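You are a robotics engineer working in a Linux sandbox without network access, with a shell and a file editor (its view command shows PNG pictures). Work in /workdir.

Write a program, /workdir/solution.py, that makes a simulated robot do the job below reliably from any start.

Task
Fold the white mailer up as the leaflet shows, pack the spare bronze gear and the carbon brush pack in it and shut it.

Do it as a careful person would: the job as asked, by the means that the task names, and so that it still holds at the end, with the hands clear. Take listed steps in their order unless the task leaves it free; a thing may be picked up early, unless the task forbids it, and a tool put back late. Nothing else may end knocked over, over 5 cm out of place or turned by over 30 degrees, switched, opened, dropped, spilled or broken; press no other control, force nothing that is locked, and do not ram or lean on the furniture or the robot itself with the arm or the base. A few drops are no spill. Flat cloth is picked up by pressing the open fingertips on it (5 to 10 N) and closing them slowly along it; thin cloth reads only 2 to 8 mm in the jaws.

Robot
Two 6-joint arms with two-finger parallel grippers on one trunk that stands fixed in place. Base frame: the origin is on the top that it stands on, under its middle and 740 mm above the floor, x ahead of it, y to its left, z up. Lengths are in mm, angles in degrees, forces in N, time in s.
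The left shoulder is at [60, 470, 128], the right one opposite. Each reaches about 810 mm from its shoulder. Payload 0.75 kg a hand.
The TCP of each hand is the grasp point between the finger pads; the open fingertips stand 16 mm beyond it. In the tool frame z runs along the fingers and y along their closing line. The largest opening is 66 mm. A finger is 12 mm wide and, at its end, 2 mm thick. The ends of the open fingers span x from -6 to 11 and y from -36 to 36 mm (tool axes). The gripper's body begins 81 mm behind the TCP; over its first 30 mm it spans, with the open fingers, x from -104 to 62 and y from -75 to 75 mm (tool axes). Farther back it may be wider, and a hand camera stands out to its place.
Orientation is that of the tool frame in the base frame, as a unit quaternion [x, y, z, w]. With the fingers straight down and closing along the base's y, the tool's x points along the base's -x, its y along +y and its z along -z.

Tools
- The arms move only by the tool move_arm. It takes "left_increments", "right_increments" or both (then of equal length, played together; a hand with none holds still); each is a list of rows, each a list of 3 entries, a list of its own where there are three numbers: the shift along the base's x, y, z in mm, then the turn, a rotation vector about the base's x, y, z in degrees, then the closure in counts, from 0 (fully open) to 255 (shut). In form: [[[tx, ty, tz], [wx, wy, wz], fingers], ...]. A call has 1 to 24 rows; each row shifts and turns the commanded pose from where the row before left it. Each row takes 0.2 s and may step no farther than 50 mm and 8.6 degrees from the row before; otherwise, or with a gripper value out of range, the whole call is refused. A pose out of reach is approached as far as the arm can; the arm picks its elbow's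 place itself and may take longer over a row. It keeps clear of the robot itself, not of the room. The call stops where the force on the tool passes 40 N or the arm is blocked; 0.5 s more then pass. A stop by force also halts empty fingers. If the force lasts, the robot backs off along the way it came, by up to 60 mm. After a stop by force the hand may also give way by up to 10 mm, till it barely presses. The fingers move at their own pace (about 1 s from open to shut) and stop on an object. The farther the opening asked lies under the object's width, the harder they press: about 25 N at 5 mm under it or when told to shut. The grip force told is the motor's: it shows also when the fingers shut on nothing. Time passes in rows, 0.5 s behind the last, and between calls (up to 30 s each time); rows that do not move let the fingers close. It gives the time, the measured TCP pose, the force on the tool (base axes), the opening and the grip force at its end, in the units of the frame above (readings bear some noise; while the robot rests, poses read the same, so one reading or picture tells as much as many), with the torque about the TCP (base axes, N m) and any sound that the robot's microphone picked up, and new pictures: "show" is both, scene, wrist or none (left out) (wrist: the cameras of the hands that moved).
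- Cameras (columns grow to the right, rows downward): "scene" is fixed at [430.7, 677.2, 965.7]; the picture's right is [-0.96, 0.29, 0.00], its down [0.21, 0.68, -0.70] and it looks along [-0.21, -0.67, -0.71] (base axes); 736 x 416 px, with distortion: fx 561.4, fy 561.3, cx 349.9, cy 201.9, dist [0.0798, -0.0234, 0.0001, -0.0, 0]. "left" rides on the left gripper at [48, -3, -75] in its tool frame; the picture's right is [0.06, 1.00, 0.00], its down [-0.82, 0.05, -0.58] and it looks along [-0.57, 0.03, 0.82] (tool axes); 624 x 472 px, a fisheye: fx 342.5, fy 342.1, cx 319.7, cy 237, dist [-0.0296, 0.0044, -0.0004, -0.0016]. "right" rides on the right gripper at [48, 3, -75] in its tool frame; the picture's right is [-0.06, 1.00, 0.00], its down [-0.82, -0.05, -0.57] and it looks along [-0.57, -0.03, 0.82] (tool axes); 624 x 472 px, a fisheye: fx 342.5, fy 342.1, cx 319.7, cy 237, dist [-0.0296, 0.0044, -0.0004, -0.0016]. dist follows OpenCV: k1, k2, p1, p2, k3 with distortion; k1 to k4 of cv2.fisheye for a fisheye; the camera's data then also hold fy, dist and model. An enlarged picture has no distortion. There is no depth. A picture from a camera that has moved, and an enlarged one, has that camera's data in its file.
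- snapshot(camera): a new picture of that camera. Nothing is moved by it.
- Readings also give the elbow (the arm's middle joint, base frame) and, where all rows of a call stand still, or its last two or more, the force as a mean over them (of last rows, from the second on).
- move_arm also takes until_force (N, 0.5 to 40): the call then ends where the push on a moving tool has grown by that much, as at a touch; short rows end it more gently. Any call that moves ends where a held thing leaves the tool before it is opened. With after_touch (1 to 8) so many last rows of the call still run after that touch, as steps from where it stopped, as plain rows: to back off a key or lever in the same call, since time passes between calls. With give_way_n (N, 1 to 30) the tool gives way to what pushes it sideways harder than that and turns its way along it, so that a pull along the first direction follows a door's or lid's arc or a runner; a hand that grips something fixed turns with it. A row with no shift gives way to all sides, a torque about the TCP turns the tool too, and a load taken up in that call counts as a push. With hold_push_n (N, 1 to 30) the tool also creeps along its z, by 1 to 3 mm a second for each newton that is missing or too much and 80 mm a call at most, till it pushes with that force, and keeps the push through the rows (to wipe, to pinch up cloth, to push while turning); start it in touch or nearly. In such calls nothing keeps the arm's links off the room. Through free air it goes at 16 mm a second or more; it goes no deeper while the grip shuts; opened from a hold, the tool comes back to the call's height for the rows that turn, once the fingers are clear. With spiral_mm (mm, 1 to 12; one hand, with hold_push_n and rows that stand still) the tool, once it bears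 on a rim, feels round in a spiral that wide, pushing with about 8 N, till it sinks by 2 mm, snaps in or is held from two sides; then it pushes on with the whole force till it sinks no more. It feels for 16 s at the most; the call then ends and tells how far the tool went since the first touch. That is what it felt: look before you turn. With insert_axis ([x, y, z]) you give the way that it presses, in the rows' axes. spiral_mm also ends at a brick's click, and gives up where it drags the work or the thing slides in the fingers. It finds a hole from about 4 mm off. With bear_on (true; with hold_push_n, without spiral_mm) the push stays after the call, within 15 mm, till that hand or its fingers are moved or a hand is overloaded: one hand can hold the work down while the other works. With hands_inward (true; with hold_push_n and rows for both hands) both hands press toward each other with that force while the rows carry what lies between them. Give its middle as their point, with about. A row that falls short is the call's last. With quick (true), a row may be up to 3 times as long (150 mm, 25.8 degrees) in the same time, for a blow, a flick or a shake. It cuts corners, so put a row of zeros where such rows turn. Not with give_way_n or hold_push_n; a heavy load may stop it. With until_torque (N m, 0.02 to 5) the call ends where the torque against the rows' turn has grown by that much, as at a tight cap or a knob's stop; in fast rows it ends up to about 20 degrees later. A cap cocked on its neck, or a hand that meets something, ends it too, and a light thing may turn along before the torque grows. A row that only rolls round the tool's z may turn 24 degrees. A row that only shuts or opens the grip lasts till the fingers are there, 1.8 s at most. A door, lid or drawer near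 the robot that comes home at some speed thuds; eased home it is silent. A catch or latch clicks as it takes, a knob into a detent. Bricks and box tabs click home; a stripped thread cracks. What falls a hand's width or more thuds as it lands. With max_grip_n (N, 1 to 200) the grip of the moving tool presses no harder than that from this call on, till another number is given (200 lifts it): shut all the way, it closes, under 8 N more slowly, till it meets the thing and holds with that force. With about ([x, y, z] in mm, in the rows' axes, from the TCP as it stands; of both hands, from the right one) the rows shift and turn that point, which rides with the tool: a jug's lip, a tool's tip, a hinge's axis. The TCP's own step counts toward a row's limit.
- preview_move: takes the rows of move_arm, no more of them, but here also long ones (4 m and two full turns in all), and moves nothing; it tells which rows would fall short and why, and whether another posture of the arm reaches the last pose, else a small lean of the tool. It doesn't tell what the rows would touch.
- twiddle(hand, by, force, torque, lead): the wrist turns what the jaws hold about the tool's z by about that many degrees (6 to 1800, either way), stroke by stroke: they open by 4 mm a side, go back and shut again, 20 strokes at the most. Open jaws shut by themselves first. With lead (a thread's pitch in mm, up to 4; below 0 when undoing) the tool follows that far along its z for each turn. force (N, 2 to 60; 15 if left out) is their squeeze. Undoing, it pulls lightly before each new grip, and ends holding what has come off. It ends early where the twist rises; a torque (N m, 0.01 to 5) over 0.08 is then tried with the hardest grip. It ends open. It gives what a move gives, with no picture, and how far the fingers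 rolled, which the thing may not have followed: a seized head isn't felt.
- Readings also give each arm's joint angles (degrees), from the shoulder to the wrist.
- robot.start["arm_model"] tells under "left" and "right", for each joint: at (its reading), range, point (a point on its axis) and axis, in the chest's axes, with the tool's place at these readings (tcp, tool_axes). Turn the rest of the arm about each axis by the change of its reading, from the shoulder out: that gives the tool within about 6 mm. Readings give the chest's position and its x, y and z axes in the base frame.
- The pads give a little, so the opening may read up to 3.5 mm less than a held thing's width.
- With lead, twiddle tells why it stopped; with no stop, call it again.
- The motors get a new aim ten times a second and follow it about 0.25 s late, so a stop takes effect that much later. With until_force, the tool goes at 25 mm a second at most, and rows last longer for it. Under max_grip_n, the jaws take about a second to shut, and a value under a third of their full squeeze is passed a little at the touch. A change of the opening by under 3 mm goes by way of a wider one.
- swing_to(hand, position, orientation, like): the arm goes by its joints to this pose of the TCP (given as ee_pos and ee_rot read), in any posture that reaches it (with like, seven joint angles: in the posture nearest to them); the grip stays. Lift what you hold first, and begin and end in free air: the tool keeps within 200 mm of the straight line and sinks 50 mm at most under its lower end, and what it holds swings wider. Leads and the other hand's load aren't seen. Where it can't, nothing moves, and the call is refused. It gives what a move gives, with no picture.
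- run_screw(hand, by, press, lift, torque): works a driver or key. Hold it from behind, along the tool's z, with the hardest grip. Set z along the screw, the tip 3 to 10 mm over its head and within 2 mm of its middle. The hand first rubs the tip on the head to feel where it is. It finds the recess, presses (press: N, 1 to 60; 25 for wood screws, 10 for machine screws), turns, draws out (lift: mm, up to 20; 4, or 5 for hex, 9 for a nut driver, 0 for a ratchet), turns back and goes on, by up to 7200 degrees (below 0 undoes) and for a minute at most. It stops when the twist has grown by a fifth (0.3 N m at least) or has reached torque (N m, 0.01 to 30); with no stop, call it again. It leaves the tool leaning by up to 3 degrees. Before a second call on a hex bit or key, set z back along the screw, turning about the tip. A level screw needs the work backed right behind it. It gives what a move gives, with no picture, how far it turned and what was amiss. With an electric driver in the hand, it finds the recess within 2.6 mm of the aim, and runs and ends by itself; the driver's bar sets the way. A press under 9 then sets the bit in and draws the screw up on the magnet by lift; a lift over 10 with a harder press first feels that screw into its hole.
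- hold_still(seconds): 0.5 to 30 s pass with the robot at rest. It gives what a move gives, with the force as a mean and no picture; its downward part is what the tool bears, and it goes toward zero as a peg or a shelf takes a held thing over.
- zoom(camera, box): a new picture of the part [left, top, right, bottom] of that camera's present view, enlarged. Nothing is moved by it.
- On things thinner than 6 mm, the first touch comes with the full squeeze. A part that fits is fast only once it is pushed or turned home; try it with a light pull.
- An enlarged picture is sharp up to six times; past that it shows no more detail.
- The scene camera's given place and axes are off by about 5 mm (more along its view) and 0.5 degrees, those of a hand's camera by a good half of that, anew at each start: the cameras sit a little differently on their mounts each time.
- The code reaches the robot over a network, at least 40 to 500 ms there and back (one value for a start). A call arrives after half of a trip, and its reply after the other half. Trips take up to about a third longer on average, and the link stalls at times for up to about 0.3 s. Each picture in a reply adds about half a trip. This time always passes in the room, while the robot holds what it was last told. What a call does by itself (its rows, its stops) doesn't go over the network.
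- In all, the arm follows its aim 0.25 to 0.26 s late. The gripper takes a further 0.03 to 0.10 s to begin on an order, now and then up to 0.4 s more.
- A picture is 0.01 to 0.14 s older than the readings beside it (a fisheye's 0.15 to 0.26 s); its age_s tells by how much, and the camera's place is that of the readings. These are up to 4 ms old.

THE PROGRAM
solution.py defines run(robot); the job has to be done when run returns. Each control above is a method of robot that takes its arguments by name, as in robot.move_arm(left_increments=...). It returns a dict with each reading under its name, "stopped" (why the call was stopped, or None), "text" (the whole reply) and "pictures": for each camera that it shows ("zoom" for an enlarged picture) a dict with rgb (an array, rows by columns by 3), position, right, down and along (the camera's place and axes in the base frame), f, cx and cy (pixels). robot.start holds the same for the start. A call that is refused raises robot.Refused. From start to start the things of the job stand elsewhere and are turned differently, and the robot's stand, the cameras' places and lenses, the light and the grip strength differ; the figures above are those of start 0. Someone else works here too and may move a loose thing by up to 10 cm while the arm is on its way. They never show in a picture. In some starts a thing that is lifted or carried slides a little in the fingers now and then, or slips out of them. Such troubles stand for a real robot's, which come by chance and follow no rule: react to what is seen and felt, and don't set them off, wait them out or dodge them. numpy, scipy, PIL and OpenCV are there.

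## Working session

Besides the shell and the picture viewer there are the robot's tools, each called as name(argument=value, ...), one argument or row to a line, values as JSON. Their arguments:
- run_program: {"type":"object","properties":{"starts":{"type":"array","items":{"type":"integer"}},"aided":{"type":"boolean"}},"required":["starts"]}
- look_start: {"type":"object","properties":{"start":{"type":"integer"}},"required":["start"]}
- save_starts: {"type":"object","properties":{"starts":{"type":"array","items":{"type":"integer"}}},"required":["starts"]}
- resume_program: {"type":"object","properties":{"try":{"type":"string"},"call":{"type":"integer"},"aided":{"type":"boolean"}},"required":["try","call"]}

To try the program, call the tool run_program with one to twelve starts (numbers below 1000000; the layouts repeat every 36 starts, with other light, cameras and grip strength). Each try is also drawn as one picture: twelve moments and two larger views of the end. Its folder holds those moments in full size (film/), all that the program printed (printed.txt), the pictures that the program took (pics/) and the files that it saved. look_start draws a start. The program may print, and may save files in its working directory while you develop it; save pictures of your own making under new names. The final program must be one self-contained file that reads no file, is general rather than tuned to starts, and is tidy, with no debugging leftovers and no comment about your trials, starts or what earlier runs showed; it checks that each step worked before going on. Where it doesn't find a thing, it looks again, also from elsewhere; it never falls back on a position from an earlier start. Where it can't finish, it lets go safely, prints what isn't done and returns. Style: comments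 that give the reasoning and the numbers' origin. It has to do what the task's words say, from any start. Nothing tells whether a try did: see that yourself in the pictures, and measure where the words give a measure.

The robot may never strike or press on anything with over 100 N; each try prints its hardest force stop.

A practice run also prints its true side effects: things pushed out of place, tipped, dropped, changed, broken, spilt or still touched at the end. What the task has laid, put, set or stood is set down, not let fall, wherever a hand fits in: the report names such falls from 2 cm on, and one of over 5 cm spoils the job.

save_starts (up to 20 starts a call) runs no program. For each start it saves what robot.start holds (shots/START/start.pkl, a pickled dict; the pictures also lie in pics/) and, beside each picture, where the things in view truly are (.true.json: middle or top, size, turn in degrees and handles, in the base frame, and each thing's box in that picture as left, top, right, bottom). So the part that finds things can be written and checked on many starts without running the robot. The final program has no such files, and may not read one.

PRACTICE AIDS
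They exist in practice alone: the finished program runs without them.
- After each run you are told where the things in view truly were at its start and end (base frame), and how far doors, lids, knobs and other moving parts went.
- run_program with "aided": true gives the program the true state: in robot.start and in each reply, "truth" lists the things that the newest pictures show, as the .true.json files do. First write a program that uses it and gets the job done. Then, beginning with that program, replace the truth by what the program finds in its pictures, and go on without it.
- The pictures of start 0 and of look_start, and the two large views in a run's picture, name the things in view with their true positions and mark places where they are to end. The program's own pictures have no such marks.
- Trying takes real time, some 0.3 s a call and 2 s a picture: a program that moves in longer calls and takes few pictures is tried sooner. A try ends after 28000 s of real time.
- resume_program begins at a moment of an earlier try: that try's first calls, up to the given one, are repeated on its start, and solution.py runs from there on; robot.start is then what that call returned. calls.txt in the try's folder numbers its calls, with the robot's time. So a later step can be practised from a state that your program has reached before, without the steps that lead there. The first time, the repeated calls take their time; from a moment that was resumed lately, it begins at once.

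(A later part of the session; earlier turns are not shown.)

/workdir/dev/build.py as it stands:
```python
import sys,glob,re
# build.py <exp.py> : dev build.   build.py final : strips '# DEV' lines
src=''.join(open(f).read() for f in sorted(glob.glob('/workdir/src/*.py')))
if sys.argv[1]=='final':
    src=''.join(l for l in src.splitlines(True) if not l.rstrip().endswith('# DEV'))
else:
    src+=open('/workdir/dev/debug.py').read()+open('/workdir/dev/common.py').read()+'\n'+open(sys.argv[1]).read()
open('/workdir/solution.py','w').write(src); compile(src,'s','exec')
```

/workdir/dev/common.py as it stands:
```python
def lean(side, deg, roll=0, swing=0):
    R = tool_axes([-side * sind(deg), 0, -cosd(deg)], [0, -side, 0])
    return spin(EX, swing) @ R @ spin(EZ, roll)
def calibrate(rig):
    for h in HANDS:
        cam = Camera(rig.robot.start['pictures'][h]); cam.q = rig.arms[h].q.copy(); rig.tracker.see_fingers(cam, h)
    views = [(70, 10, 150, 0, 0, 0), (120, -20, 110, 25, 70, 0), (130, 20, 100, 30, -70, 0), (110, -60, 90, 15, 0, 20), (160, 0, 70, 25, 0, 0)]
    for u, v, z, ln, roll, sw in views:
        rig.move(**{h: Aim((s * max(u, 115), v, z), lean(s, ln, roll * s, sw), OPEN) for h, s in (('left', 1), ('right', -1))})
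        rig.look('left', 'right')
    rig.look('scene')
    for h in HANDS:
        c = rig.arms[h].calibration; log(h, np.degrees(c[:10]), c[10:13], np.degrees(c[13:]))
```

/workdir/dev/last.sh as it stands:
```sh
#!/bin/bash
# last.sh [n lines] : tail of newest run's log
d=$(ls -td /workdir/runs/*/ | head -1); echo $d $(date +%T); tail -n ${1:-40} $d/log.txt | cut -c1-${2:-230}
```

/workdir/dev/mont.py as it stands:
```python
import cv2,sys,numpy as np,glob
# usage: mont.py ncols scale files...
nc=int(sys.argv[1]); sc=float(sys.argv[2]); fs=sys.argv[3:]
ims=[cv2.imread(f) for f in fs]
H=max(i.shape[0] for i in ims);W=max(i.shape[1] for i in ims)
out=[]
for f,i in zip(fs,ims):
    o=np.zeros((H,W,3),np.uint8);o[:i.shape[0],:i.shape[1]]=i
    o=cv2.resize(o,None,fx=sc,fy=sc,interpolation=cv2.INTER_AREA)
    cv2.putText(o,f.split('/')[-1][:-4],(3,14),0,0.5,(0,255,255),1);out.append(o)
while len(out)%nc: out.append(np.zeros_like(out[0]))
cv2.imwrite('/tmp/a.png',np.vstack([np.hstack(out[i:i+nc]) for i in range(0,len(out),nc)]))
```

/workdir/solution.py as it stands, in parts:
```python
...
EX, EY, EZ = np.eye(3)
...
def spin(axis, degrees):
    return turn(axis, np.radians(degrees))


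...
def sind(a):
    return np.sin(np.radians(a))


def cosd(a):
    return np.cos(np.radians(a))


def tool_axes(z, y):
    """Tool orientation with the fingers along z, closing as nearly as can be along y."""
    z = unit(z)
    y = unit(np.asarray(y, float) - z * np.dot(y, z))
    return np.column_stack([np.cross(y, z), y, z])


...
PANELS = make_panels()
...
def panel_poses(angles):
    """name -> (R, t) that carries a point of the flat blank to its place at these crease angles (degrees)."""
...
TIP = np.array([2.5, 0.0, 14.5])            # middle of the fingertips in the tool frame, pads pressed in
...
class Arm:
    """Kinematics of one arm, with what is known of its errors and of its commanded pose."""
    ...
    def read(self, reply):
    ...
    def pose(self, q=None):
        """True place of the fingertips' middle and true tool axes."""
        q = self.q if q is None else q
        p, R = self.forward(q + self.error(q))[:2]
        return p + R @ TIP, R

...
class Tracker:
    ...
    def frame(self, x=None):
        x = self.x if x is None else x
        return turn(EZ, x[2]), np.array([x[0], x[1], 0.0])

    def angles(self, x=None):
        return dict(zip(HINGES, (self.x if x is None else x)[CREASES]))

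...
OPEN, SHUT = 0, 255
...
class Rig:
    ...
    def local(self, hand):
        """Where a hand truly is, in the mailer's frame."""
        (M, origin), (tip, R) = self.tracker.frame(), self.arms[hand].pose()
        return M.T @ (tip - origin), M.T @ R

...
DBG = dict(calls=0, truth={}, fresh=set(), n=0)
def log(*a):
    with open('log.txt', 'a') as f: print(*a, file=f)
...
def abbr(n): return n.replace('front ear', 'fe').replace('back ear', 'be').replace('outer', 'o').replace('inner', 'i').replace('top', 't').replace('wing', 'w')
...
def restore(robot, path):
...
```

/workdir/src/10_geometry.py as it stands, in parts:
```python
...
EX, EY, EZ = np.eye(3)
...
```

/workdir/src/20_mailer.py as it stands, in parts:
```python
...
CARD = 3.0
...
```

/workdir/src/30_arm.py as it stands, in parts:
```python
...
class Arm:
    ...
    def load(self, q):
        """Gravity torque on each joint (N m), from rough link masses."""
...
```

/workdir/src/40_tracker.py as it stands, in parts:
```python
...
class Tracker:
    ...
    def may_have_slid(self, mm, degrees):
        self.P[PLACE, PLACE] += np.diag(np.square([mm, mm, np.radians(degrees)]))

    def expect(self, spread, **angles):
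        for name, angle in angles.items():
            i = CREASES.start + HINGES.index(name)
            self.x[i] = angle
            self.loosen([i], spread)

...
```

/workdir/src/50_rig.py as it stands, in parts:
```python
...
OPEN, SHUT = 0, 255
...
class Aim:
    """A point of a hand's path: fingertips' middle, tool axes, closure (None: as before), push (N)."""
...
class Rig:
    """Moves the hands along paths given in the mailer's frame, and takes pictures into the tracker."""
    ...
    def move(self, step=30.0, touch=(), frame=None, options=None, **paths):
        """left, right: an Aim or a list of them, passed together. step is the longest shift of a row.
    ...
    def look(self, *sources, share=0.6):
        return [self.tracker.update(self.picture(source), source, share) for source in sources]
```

resume_program(
  try="012_start32",
  call=16,
  aided=true,
)

```text
start 32: the program ran to its end; ended at 72 s after 34 calls; force stops 0; side effects: spares box is still touched; picture: runs/013_start32/film.png
truly, at the start (base frame, mm): white mailer middle [247.0, 25.0, 2.0], turned 93.0 degrees; spare bronze gear middle [277.0, -340.0, 8.0], turned -72.0 degrees; white mailer inside top [243.0, 25.0, 3.0], turned 93.0 degrees; carbon brush pack middle [60.0, -215.0, 9.0], turned 138.0 degrees; white mailer front wall middle [325.0, 29.0, 2.0], turned to 0.0 degrees (shut 90.0, open 0.0); white mailer left front ear middle [329.0, -72.0, 2.0], turned to -0.0 degrees (shut 90.0, open 0.0); white mailer left outer wall middle [253.0, -87.0, 2.0], turned to -0.0 degrees (shut 90.0, open 0.0); white mailer left wall top middle [254.0, -119.0, 2.0], turned to -0.0 degrees (shut 90.0, open 0.0); white mailer back wall middle [169.0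, 22.0, 2.0], turned to -0.0 degrees (shut 90.0, open 0.0); white mailer left back ear middle [176.0, -79.0, 2.0], turned to 0.0 degrees (shut 90.0, open 0.0); white mailer left inner wall middle [256.0, -151.0, 2.0], turned to -0.0 degrees (shut 90.0, open 0.0); white mailer right front ear middle [319.0, 130.0, 2.0], turned to -0.0 degrees (shut 90.0, open 0.0); white mailer right outer wall middle [242.0, 138.0, 2.0], turned to -0.0 degrees (shut 90.0, open 0.0); white mailer right back ear middle [166.0, 123.0, 2.0], turned to 0.0 degrees (shut 90.0, open 0.0); white mailer right wall top middle [240.0, 170.0, 2.0], turned to -0.0 degrees (shut 90.0, open 0.0); white mailer lid middle [93.0, 18.0, 2.0], turned to -0.0 degrees (shut 90.0, open 0.0)
truly, at the end (base frame, mm): white mailer middle [248.0, 25.0, 2.0], turned 93.0 degrees; spare bronze gear middle [277.0, -340.0, 8.0], turned -72.0 degrees; white mailer inside top [244.0, 25.0, 3.0], turned 93.0 degrees; carbon brush pack middle [60.0, -215.0, 9.0], turned 138.0 degrees; white mailer left inner wall middle [256.0, -151.0, 3.0], turned to 3.3 degrees (shut 90.0, open 0.0); white mailer right outer wall middle [243.0, 137.0, 2.0], turned to 0.0 degrees (shut 90.0, open 0.0); white mailer left wall top middle [255.0, -120.0, 2.0], turned to -0.5 degrees (shut 90.0, open 0.0); white mailer back wall middle [170.0, 21.0, 2.0], turned to 0.0 degrees (shut 90.0, open 0.0); white mailer front wall middle [325.0, 29.0, 2.0], turned to 0.0 degrees (shut 90.0, open 0.0); white mailer right back ear middle [167.0, 122.0, 2.0], turned to 0.0 degrees (shut 90.0, open 0.0); white mailer right front ear middle [320.0, 130.0, 2.0], turned to 0.0 degrees (shut 90.0, open 0.0); white mailer right wall top middle [241.0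, 170.0, 2.0], turned to -0.0 degrees (shut 90.0, open 0.0); white mailer left outer wall middle [253.0, -87.0, 2.0], turned to 0.2 degrees (shut 90.0, open 0.0); white mailer left back ear middle [176.0, -80.0, 2.0], turned to 0.0 degrees (shut 90.0, open 0.0); white mailer right inner wall middle [240.0, 201.0, 2.0], turned to -0.0 degrees (shut 90.0, open 0.0); white mailer left front ear middle [329.0, -73.0, 2.0], turned to -0.0 degrees (shut 90.0, open 0.0)
truly, parts that move: white mailer front wall turns from 90 (shut) to 0 (open) degrees: 0 at the start, 0 to 0 on the way, 0 at the end; white mailer left front ear turns from 90 (shut) to 0 (open) degrees: -0 at the start, -0 to -0 on the way, -0 at the end; white mailer left outer wall turns from 90 (shut) to 0 (open) degrees: -0 at the start, -0 to 0.2 on the way, 0.2 at the end; white mailer left wall top turns from 90 (shut) to 0 (open) degrees: -0 at the start, -0.5 to 13.2 on the way, -0.5 at the end; white mailer back wall turns from 90 (shut) to 0 (open) degrees: -0 at the start, -0 to -0 on the way, 0 at the end; white mailer left back ear turns from 90 (shut) to 0 (open) degrees: 0 at the start, 0 to 0 on the way, 0 at the end; white mailer left inner wall turns from 90 (shut) to 0 (open) degrees: -0 at the start, -0 to 18.1 on the way, 3.3 at the end; white mailer right front ear turns from 90 (shut) to 0 (open) degrees: -0 at the start, -0 to -0 on the way, 0 at the end
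```

```bash
cd /workdir; dev/last.sh 50 160;  d=$(ls -td runs/*/ | head -1); python3 dev/mont.py 5 0.45 $d/pics/*right.png $d/pics/*zoom.png
```

```text
/workdir/runs/013_start32/ 09:24:02
#17 24s L[39.8  0.4 19.9] e[-0.2  0.4 -0.1] F[10  4  0] R[-190.   25.   45.] e[-0.9  0.  -2. ] F[1 1 4] | M(247,25,2) y93 t0
#18 25s L[40.2  1.4  6.1] e[0.2 1.4 0.1] F[-2  0  5] R[-189.    26.8   30.9] e[ 0.   1.8 -1.2] F[ 1 -1  6] | M(247,25,2) y93 t0
#19 27s L[41.4  2.1  3.2] e[1.4 2.1 0.2] F[ 2  2 20] R[-189.2   25.    26. ] e[-1.1  0.  -1. ] F[-5  5  7] | M(247,25,2) y93 t0
z -1.017294408118012
#20 28s R[-187.2   23.6   26.6] e[-3.2 -1.4  0.2] F[-18   7   4] | M(247,25,2) y93 t0
#21 see right | M(247,25,2) y93 t0
#22 30s R[-186.5   23.1   34.8] e[-3.5 -1.9 -2.6] F[-12   0  -9] | M(247,25,2) y93 t0 t-=4 i-=4
#23 see right | M(247,25,2) y93 t0 t-=4 i-=4
#24 32s R[-178.4   22.7   57. ] e[-4.2 -2.3 -0.5] F[-12   2  -5] | M(247,25,2) y93 t0 t-=13 i-=18
#25 see right | M(247,25,2) y93 t0 t-=13 i-=18
#26 33s R[-195.7   23.3   64.2] e[ 0.3 -1.7  2.2] F[ 6 -7 -6] | M(248,25,2) y93 t0 i-=3
#27 see right | M(248,25,2) y93 t0 i-=3
== checkpoint a call 27
#28 34s R[-176.9   24.9   32.6] e[-0.9 -0.1 -2.4] F[-6  5  4] | M(248,25,2) y93 t0 i-=3
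#29 37s R[-148.7   26.2   61.8] e[0.5 1.2 1.1] F[-1 -2 -8] | M(248,25,2) y93 t0 i-=3
#31 see zoom | M(248,25,2) y93 t0 i-=3
#32 40s R[-195.2   24.8   41.9] e[ 0.9 -0.2 -0.1] F[ 5 -6 -7] | M(248,25,2) y93 t0 i-=3
#33 see right | M(248,25,2) y93 t0 i-=3
#34 42s R[-176.3   24.7   34.5] e[-0.2 -0.3 -0.5] F[-6  4  3] | M(248,25,2) y93 t0 i-=3
#35 44s R[-130.3   25.2   66.4] e[-1.1  0.2  0.4] F[-6  4  2] | M(248,25,2) y93 t0 i-=3
#36 see zoom | M(248,25,2) y93 t0 i-=3
#37 47s R[-196.6   25.8   43.8] e[-0.5  0.8  1.8] F[ 4 -6 -7] | M(248,25,2) y93 t0 i-=3
#38 see right | M(248,25,2) y93 t0 i-=3
#39 49s R[-175.7   25.3   33.9] e[ 0.4  0.3 -1.1] F[-6  6  4] | M(248,25,2) y93 t0 i-=3
#40 51s R[-109.    24.9   59.9] e[ 0.2 -0.1 -0.8] F[-5  4  2] | M(248,25,2) y93 t0 i-=3
#41 see zoom | M(248,25,2) y93 t0 i-=3
#42 54s R[-195.9   24.9   43.4] e[ 0.2 -0.1  1.4] F[ 5 -6 -7] | M(248,25,2) y93 t0 i-=3
#43 see right | M(248,25,2) y93 t0 i-=3
#44 56s R[-177.1   25.5   33.9] e[-1.   0.5 -1.2] F[-6  4  3] | M(248,25,2) y93 t0 i-=3
#45 58s R[-95.1  24.3  45.6] e[-0.6 -0.7 -0.4] F[-7  4  4] | M(248,25,2) y93 t0 i-=3
#46 see zoom | M(248,25,2) y93 t0 i-=3
#47 62s R[-196.5   24.3   41.7] e[-0.5 -0.7 -0.4] F[ 5 -6 -7] | M(248,25,2) y93 t0 i-=3
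#48 see right | M(248,25,2) y93 t0 i-=3
#50 see right | M(248,25,2) y93 t0 i-=3
== checkpoint b call 50
```

View /tmp/a.png

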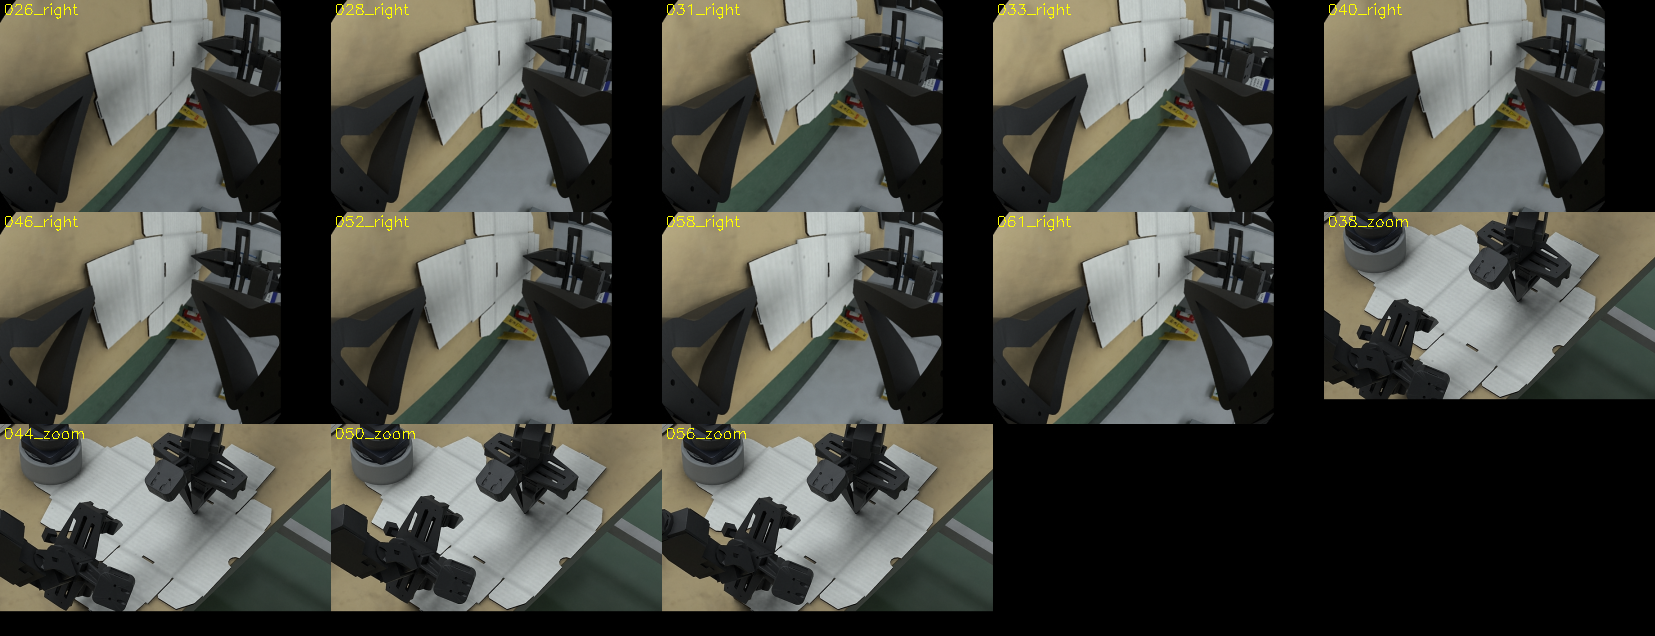

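```bash
cd /workdir
cat > /tmp/t.py <<'E'
import pickle,json,numpy as np
for n in range(36):
    S=pickle.load(open(f'/workdir/shots/{n}/start.pkl','rb')); T={}
    for c in ('scene','left','right'):
        j=json.load(open(f'/workdir/shots/{n}/pics/000_{c}.true.json'))
        for t in (j if isinstance(j,list) else j.get('things',[])): T[t['name']]=t
    g=lambda k:(tuple(int(x) for x in T[k]['centre'][:2]) if k in T else None)
    print(n,tuple(int(x) for x in S['pictures']['scene']['position']),g('white mailer'),int(T['white mailer']['yaw']) if 'white mailer' in T else None,g('spare bronze gear'),g('carbon brush pack'))
E
python3 /tmp/t.py | tr -d ' ' | paste - - 
```

```text
0(430,677,965)(238,-30)102(14,-265)(133,-237)	1(229,463,764)(179,40)121(158,-294)(75,-135)
2(841,-1078,950)(201,163)60(39,-128)(169,-112)	3(984,-855,786)(193,19)54(327,-222)(214,-303)
4(481,1033,849)(271,137)95(151,-163)(109,-278)	5(309,710,721)(221,126)103(156,-218)(37,-128)
6(866,-708,771)(184,131)114(139,-175)(9,-127)	7(621,-442,854)(178,26)103(100,-226)(-4,-201)
8(271,696,837)(148,-18)98(59,-282)(236,-333)	9(454,-428,1298)(265,104)69(68,-198)(339,-214)
10(638,413,719)(224,83)127(228,-277)(33,-241)	11(817,814,1318)(214,117)123(170,-243)None
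12(423,590,1109)(189,21)116(177,-223)(80,-225)	13(500,569,892)(237,1)68(192,-319)(15,-268)
14(267,-330,1065)(162,7)62(83,-320)(230,-427)	15(636,1097,1280)(223,96)64(172,-201)(18,-252)
16(503,-458,783)(189,172)128(22,-104)(236,-234)	17(654,798,1094)(246,-22)78(45,-252)(152,-339)
18(1093,1501,1244)(177,11)75(119,-224)(20,-177)	19(855,1022,1192)(158,55)59(46,-159)(144,-238)
20(541,-838,917)(188,96)69(117,-208)(-2,-127)	21(567,1083,1297)(189,-2)111(-1,-263)(235,-359)
22(453,-783,1017)(184,50)76(62,-134)(197,-210)	23(593,-512,804)(215,63)94(72,-209)(184,-243)
24(553,590,818)(292,-15)83(156,-242)(166,-330)	25(557,489,877)(213,17)119(250,-226)(0,-201)
26(784,1170,1090)(191,117)55(15,-146)(217,-126)	27(434,-715,678)(173,36)79(207,-269)(27,-141)
28(-340,493,693)(-4,-154)-99(55,216)(235,170)	29(564,-666,615)(198,109)124(242,-245)(46,-224)
30(290,728,603)(249,65)73(271,-242)None	31(366,-536,858)(177,54)61None(280,-250)
32(981,-915,1378)(247,25)93(277,-340)(60,-215)	33(656,534,1099)(195,60)93(37,-129)(96,-293)
34(854,598,955)(280,72)121(133,-177)(249,-224)	35(579,668,742)(144,60)122(57,-269)(139,-362)
```

```bash
cd /workdir; cat > dev/fake.py <<'E'
# kinematic stand-in for the robot + clearance report.  usage: python3 dev/fake.py  (runs /workdir/solution.py)
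import os,sys,pickle
os.chdir('/tmp'); open('log.txt','w').close()
exec(open('/workdir/solution.py').read())
from scipy.spatial import cKDTree
def boxpts(lo,hi,d=7):
    g=[np.linspace(a,b,max(2,int((b-a)/d)+1)) for a,b in zip(lo,hi)]
    P=np.stack(np.meshgrid(*g),-1).reshape(-1,3); return P[((P==lo)|(P==hi)).any(1)]
def finger(w,s):
    P=[]
    for b in np.r_[0:20:2.5,20:80:5]:
        yi=w/2+.087*b; yo=w/2+np.interp(b,[0,50,80],[1.5,21,25]); x0,x1=np.interp(b,[0,65],[-3,-25]),np.interp(b,[0,65],[8,30])
        P+=[(x,s*y,14.5-b) for x in np.linspace(x0,x1,4) for y in (yi,yo)]
    return np.array(P)
BODY=dict(rail=boxpts((-20,-76,-102),(20,76,-72)),cam=boxpts((35,-15,-95),(62,15,-70)),d405=boxpts((-110,-22,-130),(-55,22,-85)),wrist=boxpts((-35,-35,-215),(35,35,-102),12))
def cloud(arm,q,w):
    tip,R=arm.pose(q); p=tip-R@TIP
    parts={k:p+v@R.T for k,v in dict(BODY,fp=finger(w,1),fm=finger(w,-1)).items()}
    return parts
def paneldist(P,name,pose):
    R,t=pose; L=(P-t)@R; out=PANELS[name][3].astype(np.float32); dz=np.abs(L[:,2]-1.5)-1.5
    best=99
    for i in np.where(dz<8)[0]:
        d=-cv2.pointPolygonTest(out,(float(L[i,0]),float(L[i,1])),True)
        best=min(best,np.hypot(max(d,0),max(dz[i],0)) if (d>0 or dz[i]>0) else max(d,dz[i]))
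    return best
class Fake:
    class Refused(Exception): pass
    def __init__(s): s.start=pickle.load(open(f'/workdir/shots/{int(sys.argv[1]) if len(sys.argv)>1 else 32}/start.pkl','rb')); s.start['truth']=[]
T=[0]; seen=set()
_row=Arm.row
def row(self,q,grip):
    self.trace=getattr(self,'trace',[])+[(q,grip)]; return _row(self,q,grip)
Arm.row=row
def call(rig,tool,**kw):
    DBG['calls']+=1; DBG['clock']=T[0]
    if tool=='move_arm':
        n=max(len(getattr(a,'trace',[])) for a in rig.arms.values()); T[0]+=.2*n+.9; worst={}
        M,o=rig.tracker.frame(); poses={k:(M@R,M@t+o) for k,(R,t) in panel_poses(rig.tracker.angles()).items()}
        def note(k,d,lim):
            if d<lim: worst[k]=min(worst.get(k,99),d)
        for i in range(n):
            C={}
            for h,a in rig.arms.items():
                tr=getattr(a,'trace',[]); q,g=tr[i] if tr else (a.q,a.grip)
                if tr:
                    note(h[0]+' jointstep',-np.degrees(abs(q-a.q).max()),-16); note(h[0]+' J5',abs(np.degrees(q[4])),10)
                    note(h[0]+' J3',np.degrees(q[2]),25)
                a.q=q; a.width=66*(1-g/255); C[h]=cloud(a,q,a.width)
                for k,P in C[h].items():
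                    if not tr and i: continue
                    if k[0]!='f': note(f'{h[0]} {k}-table',P[:,2].min(),20)
                    note(f'{h[0]} {k}-mast',(np.hypot(P[:,0],P[:,1])-np.where(P[:,2]<70,45,25)).min(),15)
                    if k[0]!='f' or os.environ.get('FING'):
                        for nm in PANELS: note(f'{h[0]} {k}-{abbr(nm)}',paneldist(P,nm,poses[nm]),6 if k[0]!='f' else 1)
            note('hands',cKDTree(np.vstack(list(C['left'].values()))).query(np.vstack(list(C['right'].values())))[0].min(),20)
        for a in rig.arms.values(): a.trace=[]
        if worst: print(f"#{DBG['calls']} {DBG.get('stage','')}",', '.join(f'{k} {v:.0f}' for k,v in worst.items()))
    else: T[0]+=.5
    rig.reply={'stopped':None,'text':''}; return rig.reply
Rig.call=call; Arm.trim=lambda s,g:None
Rig.look=lambda rig,*s,**k:[rig.call('snapshot') is not None for _ in s]
def see(rig,*a,**k):
    for _ in a or [0]: rig.call('snapshot')
def checkpoint(rig,name): print('==',name,round(T[0]),'s')
run(Fake()); print('time',round(T[0])); 
l=open('log.txt').read()
if 'Traceback' in l or 'Trouble' in l or 'Error' in l: print(l[-500:])
E
cat >> dev/common.py <<'E'
def leaning(deg, toward, jaws):
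    """tool leaning by deg toward a compass direction (0=+u, 90=+v); jaws = direction of tool y"""
    return tool_axes([-sind(deg) * cosd(toward), -sind(deg) * sind(toward), -cosd(deg)], jaws)
E
cat > dev/e6.py <<'E'
@guarded
def run(robot):
    rig = restore(robot, '/workdir/runs/012_start32/ck_cal.pkl'); tr = rig.tracker
    L = lean(1, 30); R = lean(-1, 40, 90)
    def low(p, f=(0, 0, 0), R=R): return Aim(np.array(p) + 33 * R[:, 1], R, OPEN, f)
    rig.move(right=low((-125, 162, 50)))
    rig.move(left=Aim((58, 0, 20), L, SHUT), right=low((-125, 162, 20)))
    rig.move(left=Aim((58, 0, 8), L), right=low((-125, 162, 5)), step=6)
    rig.move(left=Aim((58, 0, 5), L, force=(0, 0, -9)), right=low((-124, 162, 0), (0, 0, -2)), step=3)
    z = rig.local('right')[0][2] - 33 * R[2, 1]; log('z', z)
    rig.move(right=[low((-121, 162, z + .3)), low((-121, 162, z + .3), (2.5, 0, 0))], step=2); see(rig, 'right')
    def arc(a0, a1, r0, r1, f, n=5):
        return [low((-71.6 - r * cosd(a), 162, z + r * sind(a)), (f * cosd(a), 0, -f * sind(a))) for a, r in zip(np.linspace(a0, a1, n + 1)[1:], np.linspace(r0, r1, n + 1)[1:])]
    rig.move(right=arc(0, 15, 49.4, 49.4, 2.5), step=4); see(rig, 'right')
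    rig.move(right=arc(15, 45, 49.4, 49.4, 2.5), step=6); see(rig, 'right')
    rig.move(right=low((-130, 162, 40))); see(rig, 'right', 'zoom')
    checkpoint(rig, 'a')
    rig.move(right=[low((-130, 155, 6)), low((-95, 155, 6))], step=12); see(rig, 'right')
    def up(a, u): return low((u, 49 + 106 * cosd(a), 1.5 + 106 * sind(a)), R=spin(EX, .6 * a) @ R)
    rig.move(right=[up(6, -80), up(10, -65), up(15, -55)], step=8); see(rig, 'right', 'zoom')
    rig.move(right=[up(a, -55) for a in (22, 30)], step=10); see(rig, 'right', 'zoom')
    rig.move(right=[up(a, -55) for a in (40, 50, 60)], step=15); see(rig, 'right', 'zoom')
    checkpoint(rig, 'b')
E
python3 dev/build.py dev/e6.py; python3 dev/fake.py
```

```text
#18  r J5 10
#19  r J5 9
#20  r J5 9
#21  r J5 9
#23  r J5 9
#25  r J5 9
== a 18 s
#30  r jointstep -17, r J5 9
== b 30 s
time 30
```

resume_program(
  try="012_start32",
  call=16,
  aided=true,
)

```text
start 32: the program ran to its end; ended at 43 s after 25 calls; force stops 0; side effects: spares box is still touched; picture: runs/014_start32/film.png
truly, at the start (base frame, mm): white mailer middle [247.0, 25.0, 2.0], turned 93.0 degrees; spare bronze gear middle [277.0, -340.0, 8.0], turned -72.0 degrees; white mailer inside top [243.0, 25.0, 3.0], turned 93.0 degrees; carbon brush pack middle [60.0, -215.0, 9.0], turned 138.0 degrees; white mailer front wall middle [325.0, 29.0, 2.0], turned to 0.0 degrees (shut 90.0, open 0.0); white mailer left front ear middle [329.0, -72.0, 2.0], turned to -0.0 degrees (shut 90.0, open 0.0); white mailer left outer wall middle [253.0, -87.0, 2.0], turned to -0.0 degrees (shut 90.0, open 0.0); white mailer left wall top middle [254.0, -119.0, 2.0], turned to -0.0 degrees (shut 90.0, open 0.0); white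 mailer back wall middle [169.0, 22.0, 2.0], turned to -0.0 degrees (shut 90.0, open 0.0); white mailer left back ear middle [176.0, -79.0, 2.0], turned to 0.0 degrees (shut 90.0, open 0.0); white mailer left inner wall middle [256.0, -151.0, 2.0], turned to -0.0 degrees (shut 90.0, open 0.0); white mailer right front ear middle [319.0, 130.0, 2.0], turned to -0.0 degrees (shut 90.0, open 0.0); white mailer right outer wall middle [242.0, 138.0, 2.0], turned to -0.0 degrees (shut 90.0, open 0.0); white mailer right back ear middle [166.0, 123.0, 2.0], turned to 0.0 degrees (shut 90.0, open 0.0); white mailer right wall top middle [240.0, 170.0, 2.0], turned to -0.0 degrees (shut 90.0, open 0.0); white mailer lid middle [93.0, 18.0, 2.0], turned to -0.0 degrees (shut 90.0, open 0.0)
truly, at the end (base frame, mm): white mailer middle [246.0, 25.0, 2.0], turned 92.0 degrees; spare bronze gear middle [277.0, -340.0, 8.0], turned -72.0 degrees; white mailer inside top [242.0, 25.0, 3.0], turned 92.0 degrees; carbon brush pack middle [60.0, -215.0, 9.0], turned 138.0 degrees; white mailer right outer wall middle [243.0, 138.0, 2.0], turned to 0.0 degrees (shut 90.0, open 0.0); white mailer right wall top middle [242.0, 170.0, 2.0], turned to -0.0 degrees (shut 90.0, open 0.0); white mailer right back ear middle [167.0, 124.0, 2.0], turned to 0.0 degrees (shut 90.0, open 0.0); white mailer right front ear middle [320.0, 129.0, 2.0], turned to 0.0 degrees (shut 90.0, open 0.0); white mailer back wall middle [168.0, 23.0, 2.0], turned to 0.0 degrees (shut 90.0, open 0.0); white mailer front wall middle [324.0, 27.0, 2.0], turned to 0.0 degrees (shut 90.0, open 0.0); white mailer right inner wall middle [241.0, 201.0, 2.0], turned to -0.0 degrees (shut 90.0, open 0.0); white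 mailer left back ear middle [173.0, -78.0, 2.0], turned to -0.0 degrees (shut 90.0, open 0.0); white mailer lid middle [92.0, 20.0, 2.0], turned to -0.0 degrees (shut 90.0, open 0.0); white mailer left lid wing middle [95.0, -73.0, 2.0], turned to -0.0 degrees (shut 90.0, open 0.0); white mailer right lid wing middle [89.0, 113.0, 2.0], turned to 0.0 degrees (shut 90.0, open 0.0); white mailer left outer wall middle [250.0, -87.0, 2.0], turned to 0.2 degrees (shut 90.0, open 0.0)
truly, parts that move: white mailer front wall turns from 90 (shut) to 0 (open) degrees: 0 at the start, 0 to 0 on the way, 0 at the end; white mailer left front ear turns from 90 (shut) to 0 (open) degrees: -0 at the start, -0 to -0 on the way, -0 at the end; white mailer left outer wall turns from 90 (shut) to 0 (open) degrees: -0 at the start, -0 to 0.2 on the way, 0.2 at the end; white mailer left wall top turns from 90 (shut) to 0 (open) degrees: -0 at the start, -0 to -0 on the way, -0 at the end; white mailer back wall turns from 90 (shut) to 0 (open) degrees: -0 at the start, -0 to -0 on the way, 0 at the end; white mailer left back ear turns from 90 (shut) to 0 (open) degrees: 0 at the start, 0 to 0 on the way, -0 at the end; white mailer left inner wall turns from 90 (shut) to 0 (open) degrees: -0 at the start, -0 to -0 on the way, -0 at the end; white mailer right front ear turns from 90 (shut) to 0 (open) degrees: -0 at the start, -0 to -0 on the way, 0 at the end
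```

```bash
cd /workdir; dev/last.sh 50 160;  d=$(ls -td runs/*/ | head -1); python3 dev/mont.py 4 0.55 $d/pics/*right.png $d/pics/*zoom.png
```

```text
/workdir/runs/014_start32/ 09:29:33
#17 24s R[-100.1  162.6   71.6] e[-0.4  0.6  0.3] F[ 9 -3 -2] | M(247,25,2) y93 t0
#18 26s L[57.6  1.6 19. ] e[-0.4  1.6 -1. ] F[9 4 3] R[-99.9 160.9  39.3] e[-0.1 -1.1 -1.9] F[ 0 -1  2] | M(247,25,2) y93 t0
#19 27s L[58.1  0.9  7.2] e[ 0.1  0.9 -0.8] F[-2 -1  6] R[-100.8  161.8   25.4] e[-1.1 -0.2 -0.8] F[0 1 1] | M(247,25,2) y93 t0
#20 28s L[58.6  1.5  5.4] e[0.6 1.5 0.4] F[ 3  1 18] R[-100.   162.2   21.1] e[-1.3  0.2 -0.1] F[-8  0  6] | M(247,25,2) y93 t0
z -0.14472091569834333
#21 29s R[-94.3 164.2  22.5] e[1.4 2.2 1.1] F[-10   1   2] | M(246,25,2) y92 t0
#22 see right | M(246,25,2) y92 t0
#23 31s R[-91.2 163.2  36.7] e[2.9 1.2 2.9] F[ 2 -1 -3] | M(246,25,2) y92 t0
#24 see right | M(246,25,2) y92 t0
#25 33s R[-80.  164.2  56.6] e[1.3 2.2 0.6] F[ 1  1 -6] | M(246,25,2) y92 t0
#26 see right | M(246,25,2) y92 t0
#27 34s R[-104.3  164.    62.3] e[0.4 2.  1.1] F[10 -1 -4] | M(246,25,2) y92 t0
#28 see right | M(246,25,2) y92 t0
#30 see zoom | M(246,25,2) y92 t0
== checkpoint a call 30
#31 36s R[-70.8 155.2  25.6] e[-1.1  0.2 -1.6] F[-9  0  3] | M(246,25,2) y92 t0
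#32 see right | M(246,25,2) y92 t0
#33 39s R[-29.7 147.   50.8] e[-0.  -1.1  0.9] F[-8  4  1] | M(246,25,2) y92 t0
#34 see right | M(246,25,2) y92 t0
#35 see zoom | M(246,25,2) y92 t0
#36 40s R[-29.1 133.5  74.4] e[ 0.6 -0.7 -0.3] F[-3  2 -3] | M(246,25,2) y92 t0
#37 see right | M(246,25,2) y92 t0
#38 see zoom | M(246,25,2) y92 t0
#39 42s R[-29.4  89.7 110.5] e[0.3 0.1 0. ] F[-8  6  0] | M(246,25,2) y92 t0
#40 see right | M(246,25,2) y92 t0
#41 see zoom | M(246,25,2) y92 t0
== checkpoint b call 41
```

View /tmp/a.png

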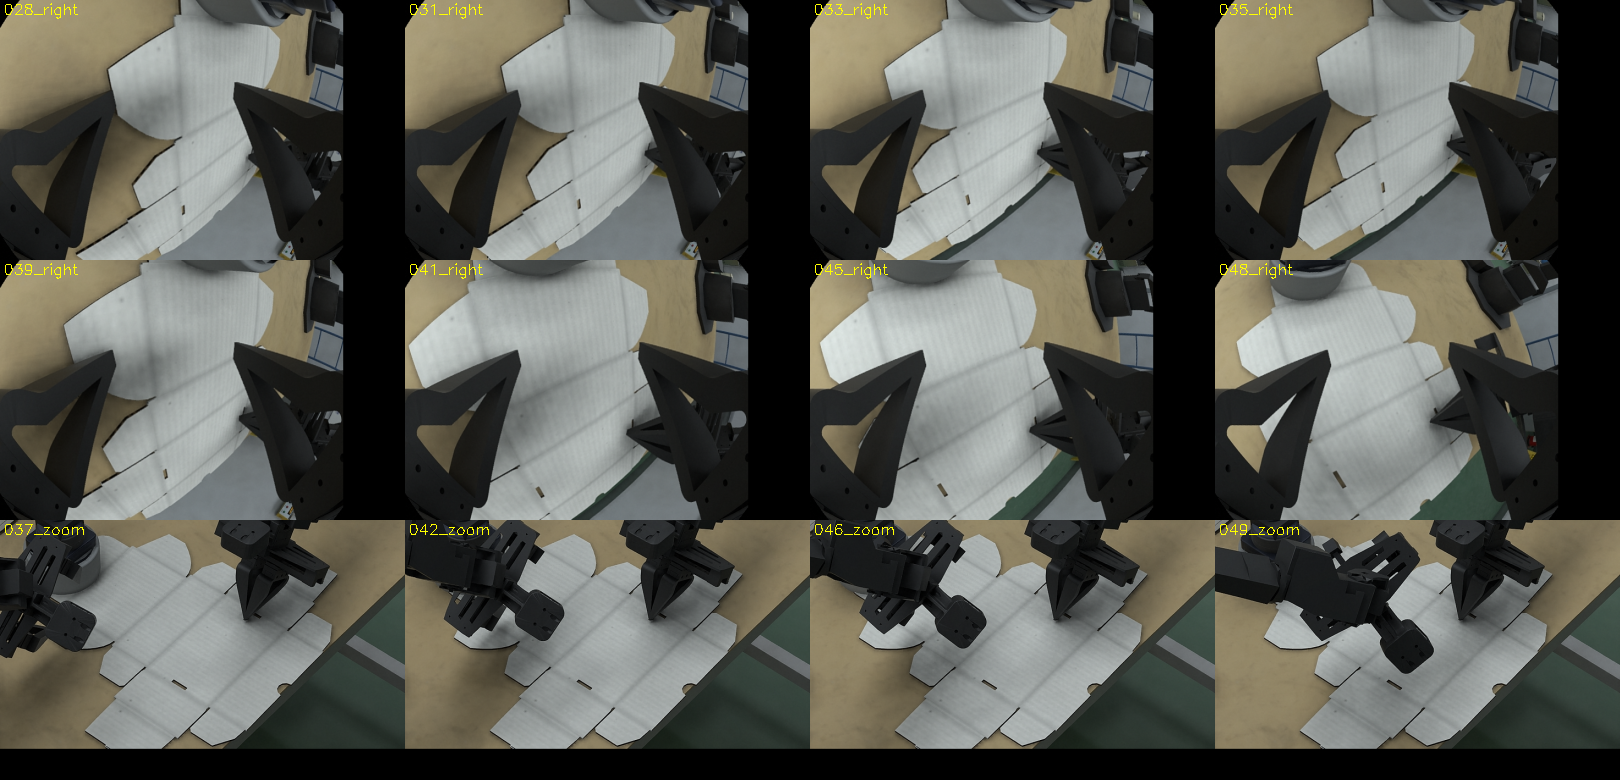

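```bash
cd /workdir
cat > src/60_moves.py <<'E'


# ---------------------------------------------------------------- ways to handle card
def flat(point, z=0.0):
    return np.array([point[0], point[1], z], float)


def lower_finger(point, R, force=(0, 0, 0)):
    """The aim that puts the lower of the open fingertips at a point."""
    return Aim(np.asarray(point, float) + 33 * np.sign(R[2, 1]) * R[:, 1], R, OPEN, force)


def hold_down(rig, hand, point, R, newton=10.0):
    """Press the shut fingertips on card that lies on the table."""
    low = CARD + 5 * abs(R[2, 0])           # a tilted fingertip meets the card with its corner
    rig.move(**{hand: Aim(flat(point, low + 15), R, SHUT)})
    rig.move(step=5, **{hand: [Aim(flat(point, low + 2), R), Aim(flat(point, low), R, force=-newton * EZ)]})


def lift_edge(rig, hand, edge, inward, radius, R, angle=50):
    """Raise a flap that lies flat: a fingertip on the table bears on its cut edge and takes it up by friction."""
    edge, inward = flat(edge), flat(inward)
    before = edge - 4 * inward
    rig.move(**{hand: lower_finger(before + 18 * EZ, R)})
    rig.move(step=4, **{hand: [lower_finger(before + 4 * EZ, R), lower_finger(before - EZ, R, -2 * EZ)]})
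    table = rig.local(hand)[0][2] - 33 * abs(R[2, 1])
    path = [lower_finger(edge + 2 * inward + table * EZ, R, 2 * inward - 1.5 * EZ)]
    for a in (3, 7, 12, 18, 26, 34, 42, angle):
        spoke = sind(a) * EZ - cosd(a) * inward
        path.append(lower_finger(edge + radius * inward + table * EZ + (radius - 2 - a / 25) * spoke, R, -2 * spoke))
    rig.move(step=3, **{hand: path[:3]})
    rig.move(step=7, **{hand: path[3:]})
    see(rig, hand)  # DEV
    rig.move(step=20, **{hand: lower_finger(edge - 15 * inward + 45 * EZ, R)})
E
cat > dev/e6.py <<'E'
@guarded
def run(robot):
    rig = restore(robot, '/workdir/runs/012_start32/ck_cal.pkl'); tr = rig.tracker
    L = lean(1, 30); R = lean(-1, 50, 90)
    def low(p, f=(0, 0, 0), R=R): return lower_finger(p, R, f)
    rig.move(right=low((-125, 162, 50)), left=Aim((55, 155, 40), L, SHUT))
    hold_down(rig, 'left', (55, 155), L)
    lift_edge(rig, 'right', (-120, 162), (1, 0), 48.4, R)
    tr.expect(12, **{'wing-': 25}); tr.may_have_slid(2, 1); rig.look('right')
    rig.move(left=Aim((55, 155, 25), L)); hold_down(rig, 'left', (58, 0), L)
    checkpoint(rig, 'a')
    rig.move(right=[low((-130, 155, 6)), low((-95, 155, 6))], step=12); see(rig, 'right')
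    def up(a, u): return low((u, 49 + 106 * cosd(a), 1.5 + 106 * sind(a)), R=spin(EX, .6 * a) @ R)
    rig.move(right=[up(6, -80), up(10, -65), up(15, -55)], step=8); see(rig, 'right', 'zoom')
    rig.move(right=[up(a, -55) for a in (22, 30)], step=10); see(rig, 'right', 'zoom')
    rig.move(right=[up(a, -55) for a in (40, 50, 60)], step=15); see(rig, 'right', 'zoom')
    checkpoint(rig, 'b')
E
python3 dev/build.py dev/e6.py; python3 dev/fake.py
```

```text
#22  r rail-table 19
== a 24 s
== b 36 s
time 36
```

resume_program(
  try="012_start32",
  call=16,
  aided=true,
)

```text
start 32: the program ran to its end; ended at 49 s after 25 calls; force stops 1, the hardest at 40 N; side effects: none; picture: runs/015_start32/film.png
truly, at the start (base frame, mm): white mailer middle [247.0, 25.0, 2.0], turned 93.0 degrees; spare bronze gear middle [277.0, -340.0, 8.0], turned -72.0 degrees; white mailer inside top [243.0, 25.0, 3.0], turned 93.0 degrees; carbon brush pack middle [60.0, -215.0, 9.0], turned 138.0 degrees; white mailer front wall middle [325.0, 29.0, 2.0], turned to 0.0 degrees (shut 90.0, open 0.0); white mailer left front ear middle [329.0, -72.0, 2.0], turned to -0.0 degrees (shut 90.0, open 0.0); white mailer left outer wall middle [253.0, -87.0, 2.0], turned to -0.0 degrees (shut 90.0, open 0.0); white mailer left wall top middle [254.0, -119.0, 2.0], turned to -0.0 degrees (shut 90.0, open 0.0); white mailer back wall middle [169.0, 22.0, 2.0], turned to -0.0 degrees (shut 90.0, open 0.0); white mailer left back ear middle [176.0, -79.0, 2.0], turned to 0.0 degrees (shut 90.0, open 0.0); white mailer left inner wall middle [256.0, -151.0, 2.0], turned to -0.0 degrees (shut 90.0, open 0.0); white mailer right front ear middle [319.0, 130.0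, 2.0], turned to -0.0 degrees (shut 90.0, open 0.0); white mailer right outer wall middle [242.0, 138.0, 2.0], turned to -0.0 degrees (shut 90.0, open 0.0); white mailer right back ear middle [166.0, 123.0, 2.0], turned to 0.0 degrees (shut 90.0, open 0.0); white mailer right wall top middle [240.0, 170.0, 2.0], turned to -0.0 degrees (shut 90.0, open 0.0); white mailer lid middle [93.0, 18.0, 2.0], turned to -0.0 degrees (shut 90.0, open 0.0)
truly, at the end (base frame, mm): white mailer middle [247.0, 29.0, 2.0], turned 92.0 degrees; spare bronze gear middle [277.0, -340.0, 8.0], turned -72.0 degrees; white mailer inside top [243.0, 29.0, 3.0], turned 92.0 degrees; carbon brush pack middle [60.0, -215.0, 9.0], turned 138.0 degrees; white mailer right outer wall middle [243.0, 141.0, 2.0], turned to 0.2 degrees (shut 90.0, open 0.0); white mailer right back ear middle [167.0, 127.0, 2.0], turned to 0.3 degrees (shut 90.0, open 0.0); white mailer right wall top middle [242.0, 174.0, 2.0], turned to 0.0 degrees (shut 90.0, open 0.0); white mailer right front ear middle [320.0, 133.0, 2.0], turned to 0.2 degrees (shut 90.0, open 0.0); white mailer back wall middle [169.0, 26.0, 2.0], turned to -0.0 degrees (shut 90.0, open 0.0); white mailer front wall middle [325.0, 32.0, 2.0], turned to -0.0 degrees (shut 90.0, open 0.0); white mailer right inner wall middle [241.0, 205.0, 2.0], turned to 0.0 degrees (shut 90.0, open 0.0); white mailer left back ear middle [174.0, -75.0, 2.0], turned to -0.0 degrees (shut 90.0, open 0.0); white mailer left lid wing middle [96.0, -70.0, 2.0], turned to -0.0 degrees (shut 90.0, open 0.0); white mailer lid middle [93.0, 23.0, 2.0], turned to 0.0 degrees (shut 90.0, open 0.0); white mailer right lid wing middle [89.0, 116.0, 2.0], turned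 to 0.3 degrees (shut 90.0, open 0.0); white mailer left outer wall middle [251.0, -84.0, 2.0], turned to -0.0 degrees (shut 90.0, open 0.0)
truly, parts that move: white mailer front wall turns from 90 (shut) to 0 (open) degrees: 0 at the start, 0 to 0 on the way, -0 at the end; white mailer left front ear turns from 90 (shut) to 0 (open) degrees: -0 at the start, -0 to -0 on the way, -0 at the end; white mailer left outer wall turns from 90 (shut) to 0 (open) degrees: -0 at the start, -0 to -0 on the way, -0 at the end; white mailer left wall top turns from 90 (shut) to 0 (open) degrees: -0 at the start, -0 to -0 on the way, 0 at the end; white mailer back wall turns from 90 (shut) to 0 (open) degrees: -0 at the start, -0 to -0 on the way, -0 at the end; white mailer left back ear turns from 90 (shut) to 0 (open) degrees: 0 at the start, 0 to 0 on the way, -0 at the end; white mailer left inner wall turns from 90 (shut) to 0 (open) degrees: -0 at the start, -0 to -0 on the way, 0 at the end; white mailer right front ear turns from 90 (shut) to 0 (open) degrees: -0 at the start, -0 to 0.2 on the way, 0.2 at the end
```

```bash
cd /workdir; dev/last.sh 50 160;  d=$(ls -td runs/*/ | head -1); python3 dev/mont.py 4 0.55 $d/m*.jpg $d/pics/*right.png $d/pics/*zoom.png
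```

```text
/workdir/runs/015_start32/ 09:31:58
#17 24s R[-105.9  161.6   74.6] e[-2.2 -0.4 -0.7] F[ 4 -1 -3] L[ 54.2 156.5  39.1] e[-0.8  1.5 -0.9] F[8 0 2] | M(247,25,2) y93 t0
#18 25s L[ 55.9 154.6  20.3] e[ 0.9 -0.4 -0.2] F[-1  1  5] | M(247,25,2) y93 t0
#19 27s L[ 56.2 154.9   4.5] e[ 1.2 -0.1 -1. ] F[ 0  0 22] | M(247,25,2) y93 t0
#20 28s R[-102.4  164.6   41.2] e[ 0.4  2.6 -2. ] F[2 0 5] | M(247,25,2) y93 t0
#21 30s R[-104.9  160.1   24.5] e[-2.1 -1.9  0.2] F[-8  2 16] | M(247,25,2) y93 t0
   ! stopped in row 4 (right hand): the force on the tool passed its limit at 40 N (the readings are from after the stop); the commanded pose is now the measure
#22 31s R[-102.1  159.7   24.4] e[0. 0. 0.] F[ 0  0 -2] | M(247,25,2) y93 t0
#23 33s R[-75.5 160.9  63.1] e[ 3.4 -1.1  4.6] F[ 1 -2 -8] | M(247,29,2) y92 t0
#24 see right | M(247,29,2) y92 t0
#25 34s R[-110.6  160.8   75. ] e[ 3.1 -1.2  4.8] F[ 9 -2 -5] | M(247,29,2) y92 t0
#26 match right 289/306 ok (248.9,29.2) y92.0 sd[1.5 1.6]  | M(247,29,2) y92 t0
#27 36s L[ 41.9 154.9  40.6] e[-13.1  -0.1  15.6] F[-1  0 -8] | M(247,29,2) y92 t0
#28 38s L[44.7  0.  34.5] e[-13.3   0.   14. ] F[6 6 2] | M(247,29,2) y92 t0
#29 40s L[52.2  3.1  9. ] e[-5.8  3.1  3.5] F[ 0 -3  5] | M(247,29,2) y92 t0
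== checkpoint a call 29
#30 42s R[-74.8 154.9  31.8] e[-1.  -0.1  0.5] F[-8  2  2] | M(247,29,2) y92 t0
#31 see right | M(247,29,2) y92 t0
#32 44s R[-32.2 148.1  53.7] e[ 1.6  0.6 -0.2] F[-9  3  3] | M(247,29,2) y92 t0
#33 see right | M(247,29,2) y92 t0
#35 see zoom | M(247,29,2) y92 t0
#36 46s R[-33.5 132.5  79.8] e[ 0.3 -0.4  1.2] F[ 1  1 -7] | M(247,29,2) y92 t0
#37 see right | M(247,29,2) y92 t0
#38 see zoom | M(247,29,2) y92 t0
#39 48s R[-33.   87.2 113.9] e[0.8 0.  0.2] F[-6  5  1] | M(247,29,2) y92 t0
#40 see right | M(247,29,2) y92 t0
#41 see zoom | M(247,29,2) y92 t0
== checkpoint b call 41
```

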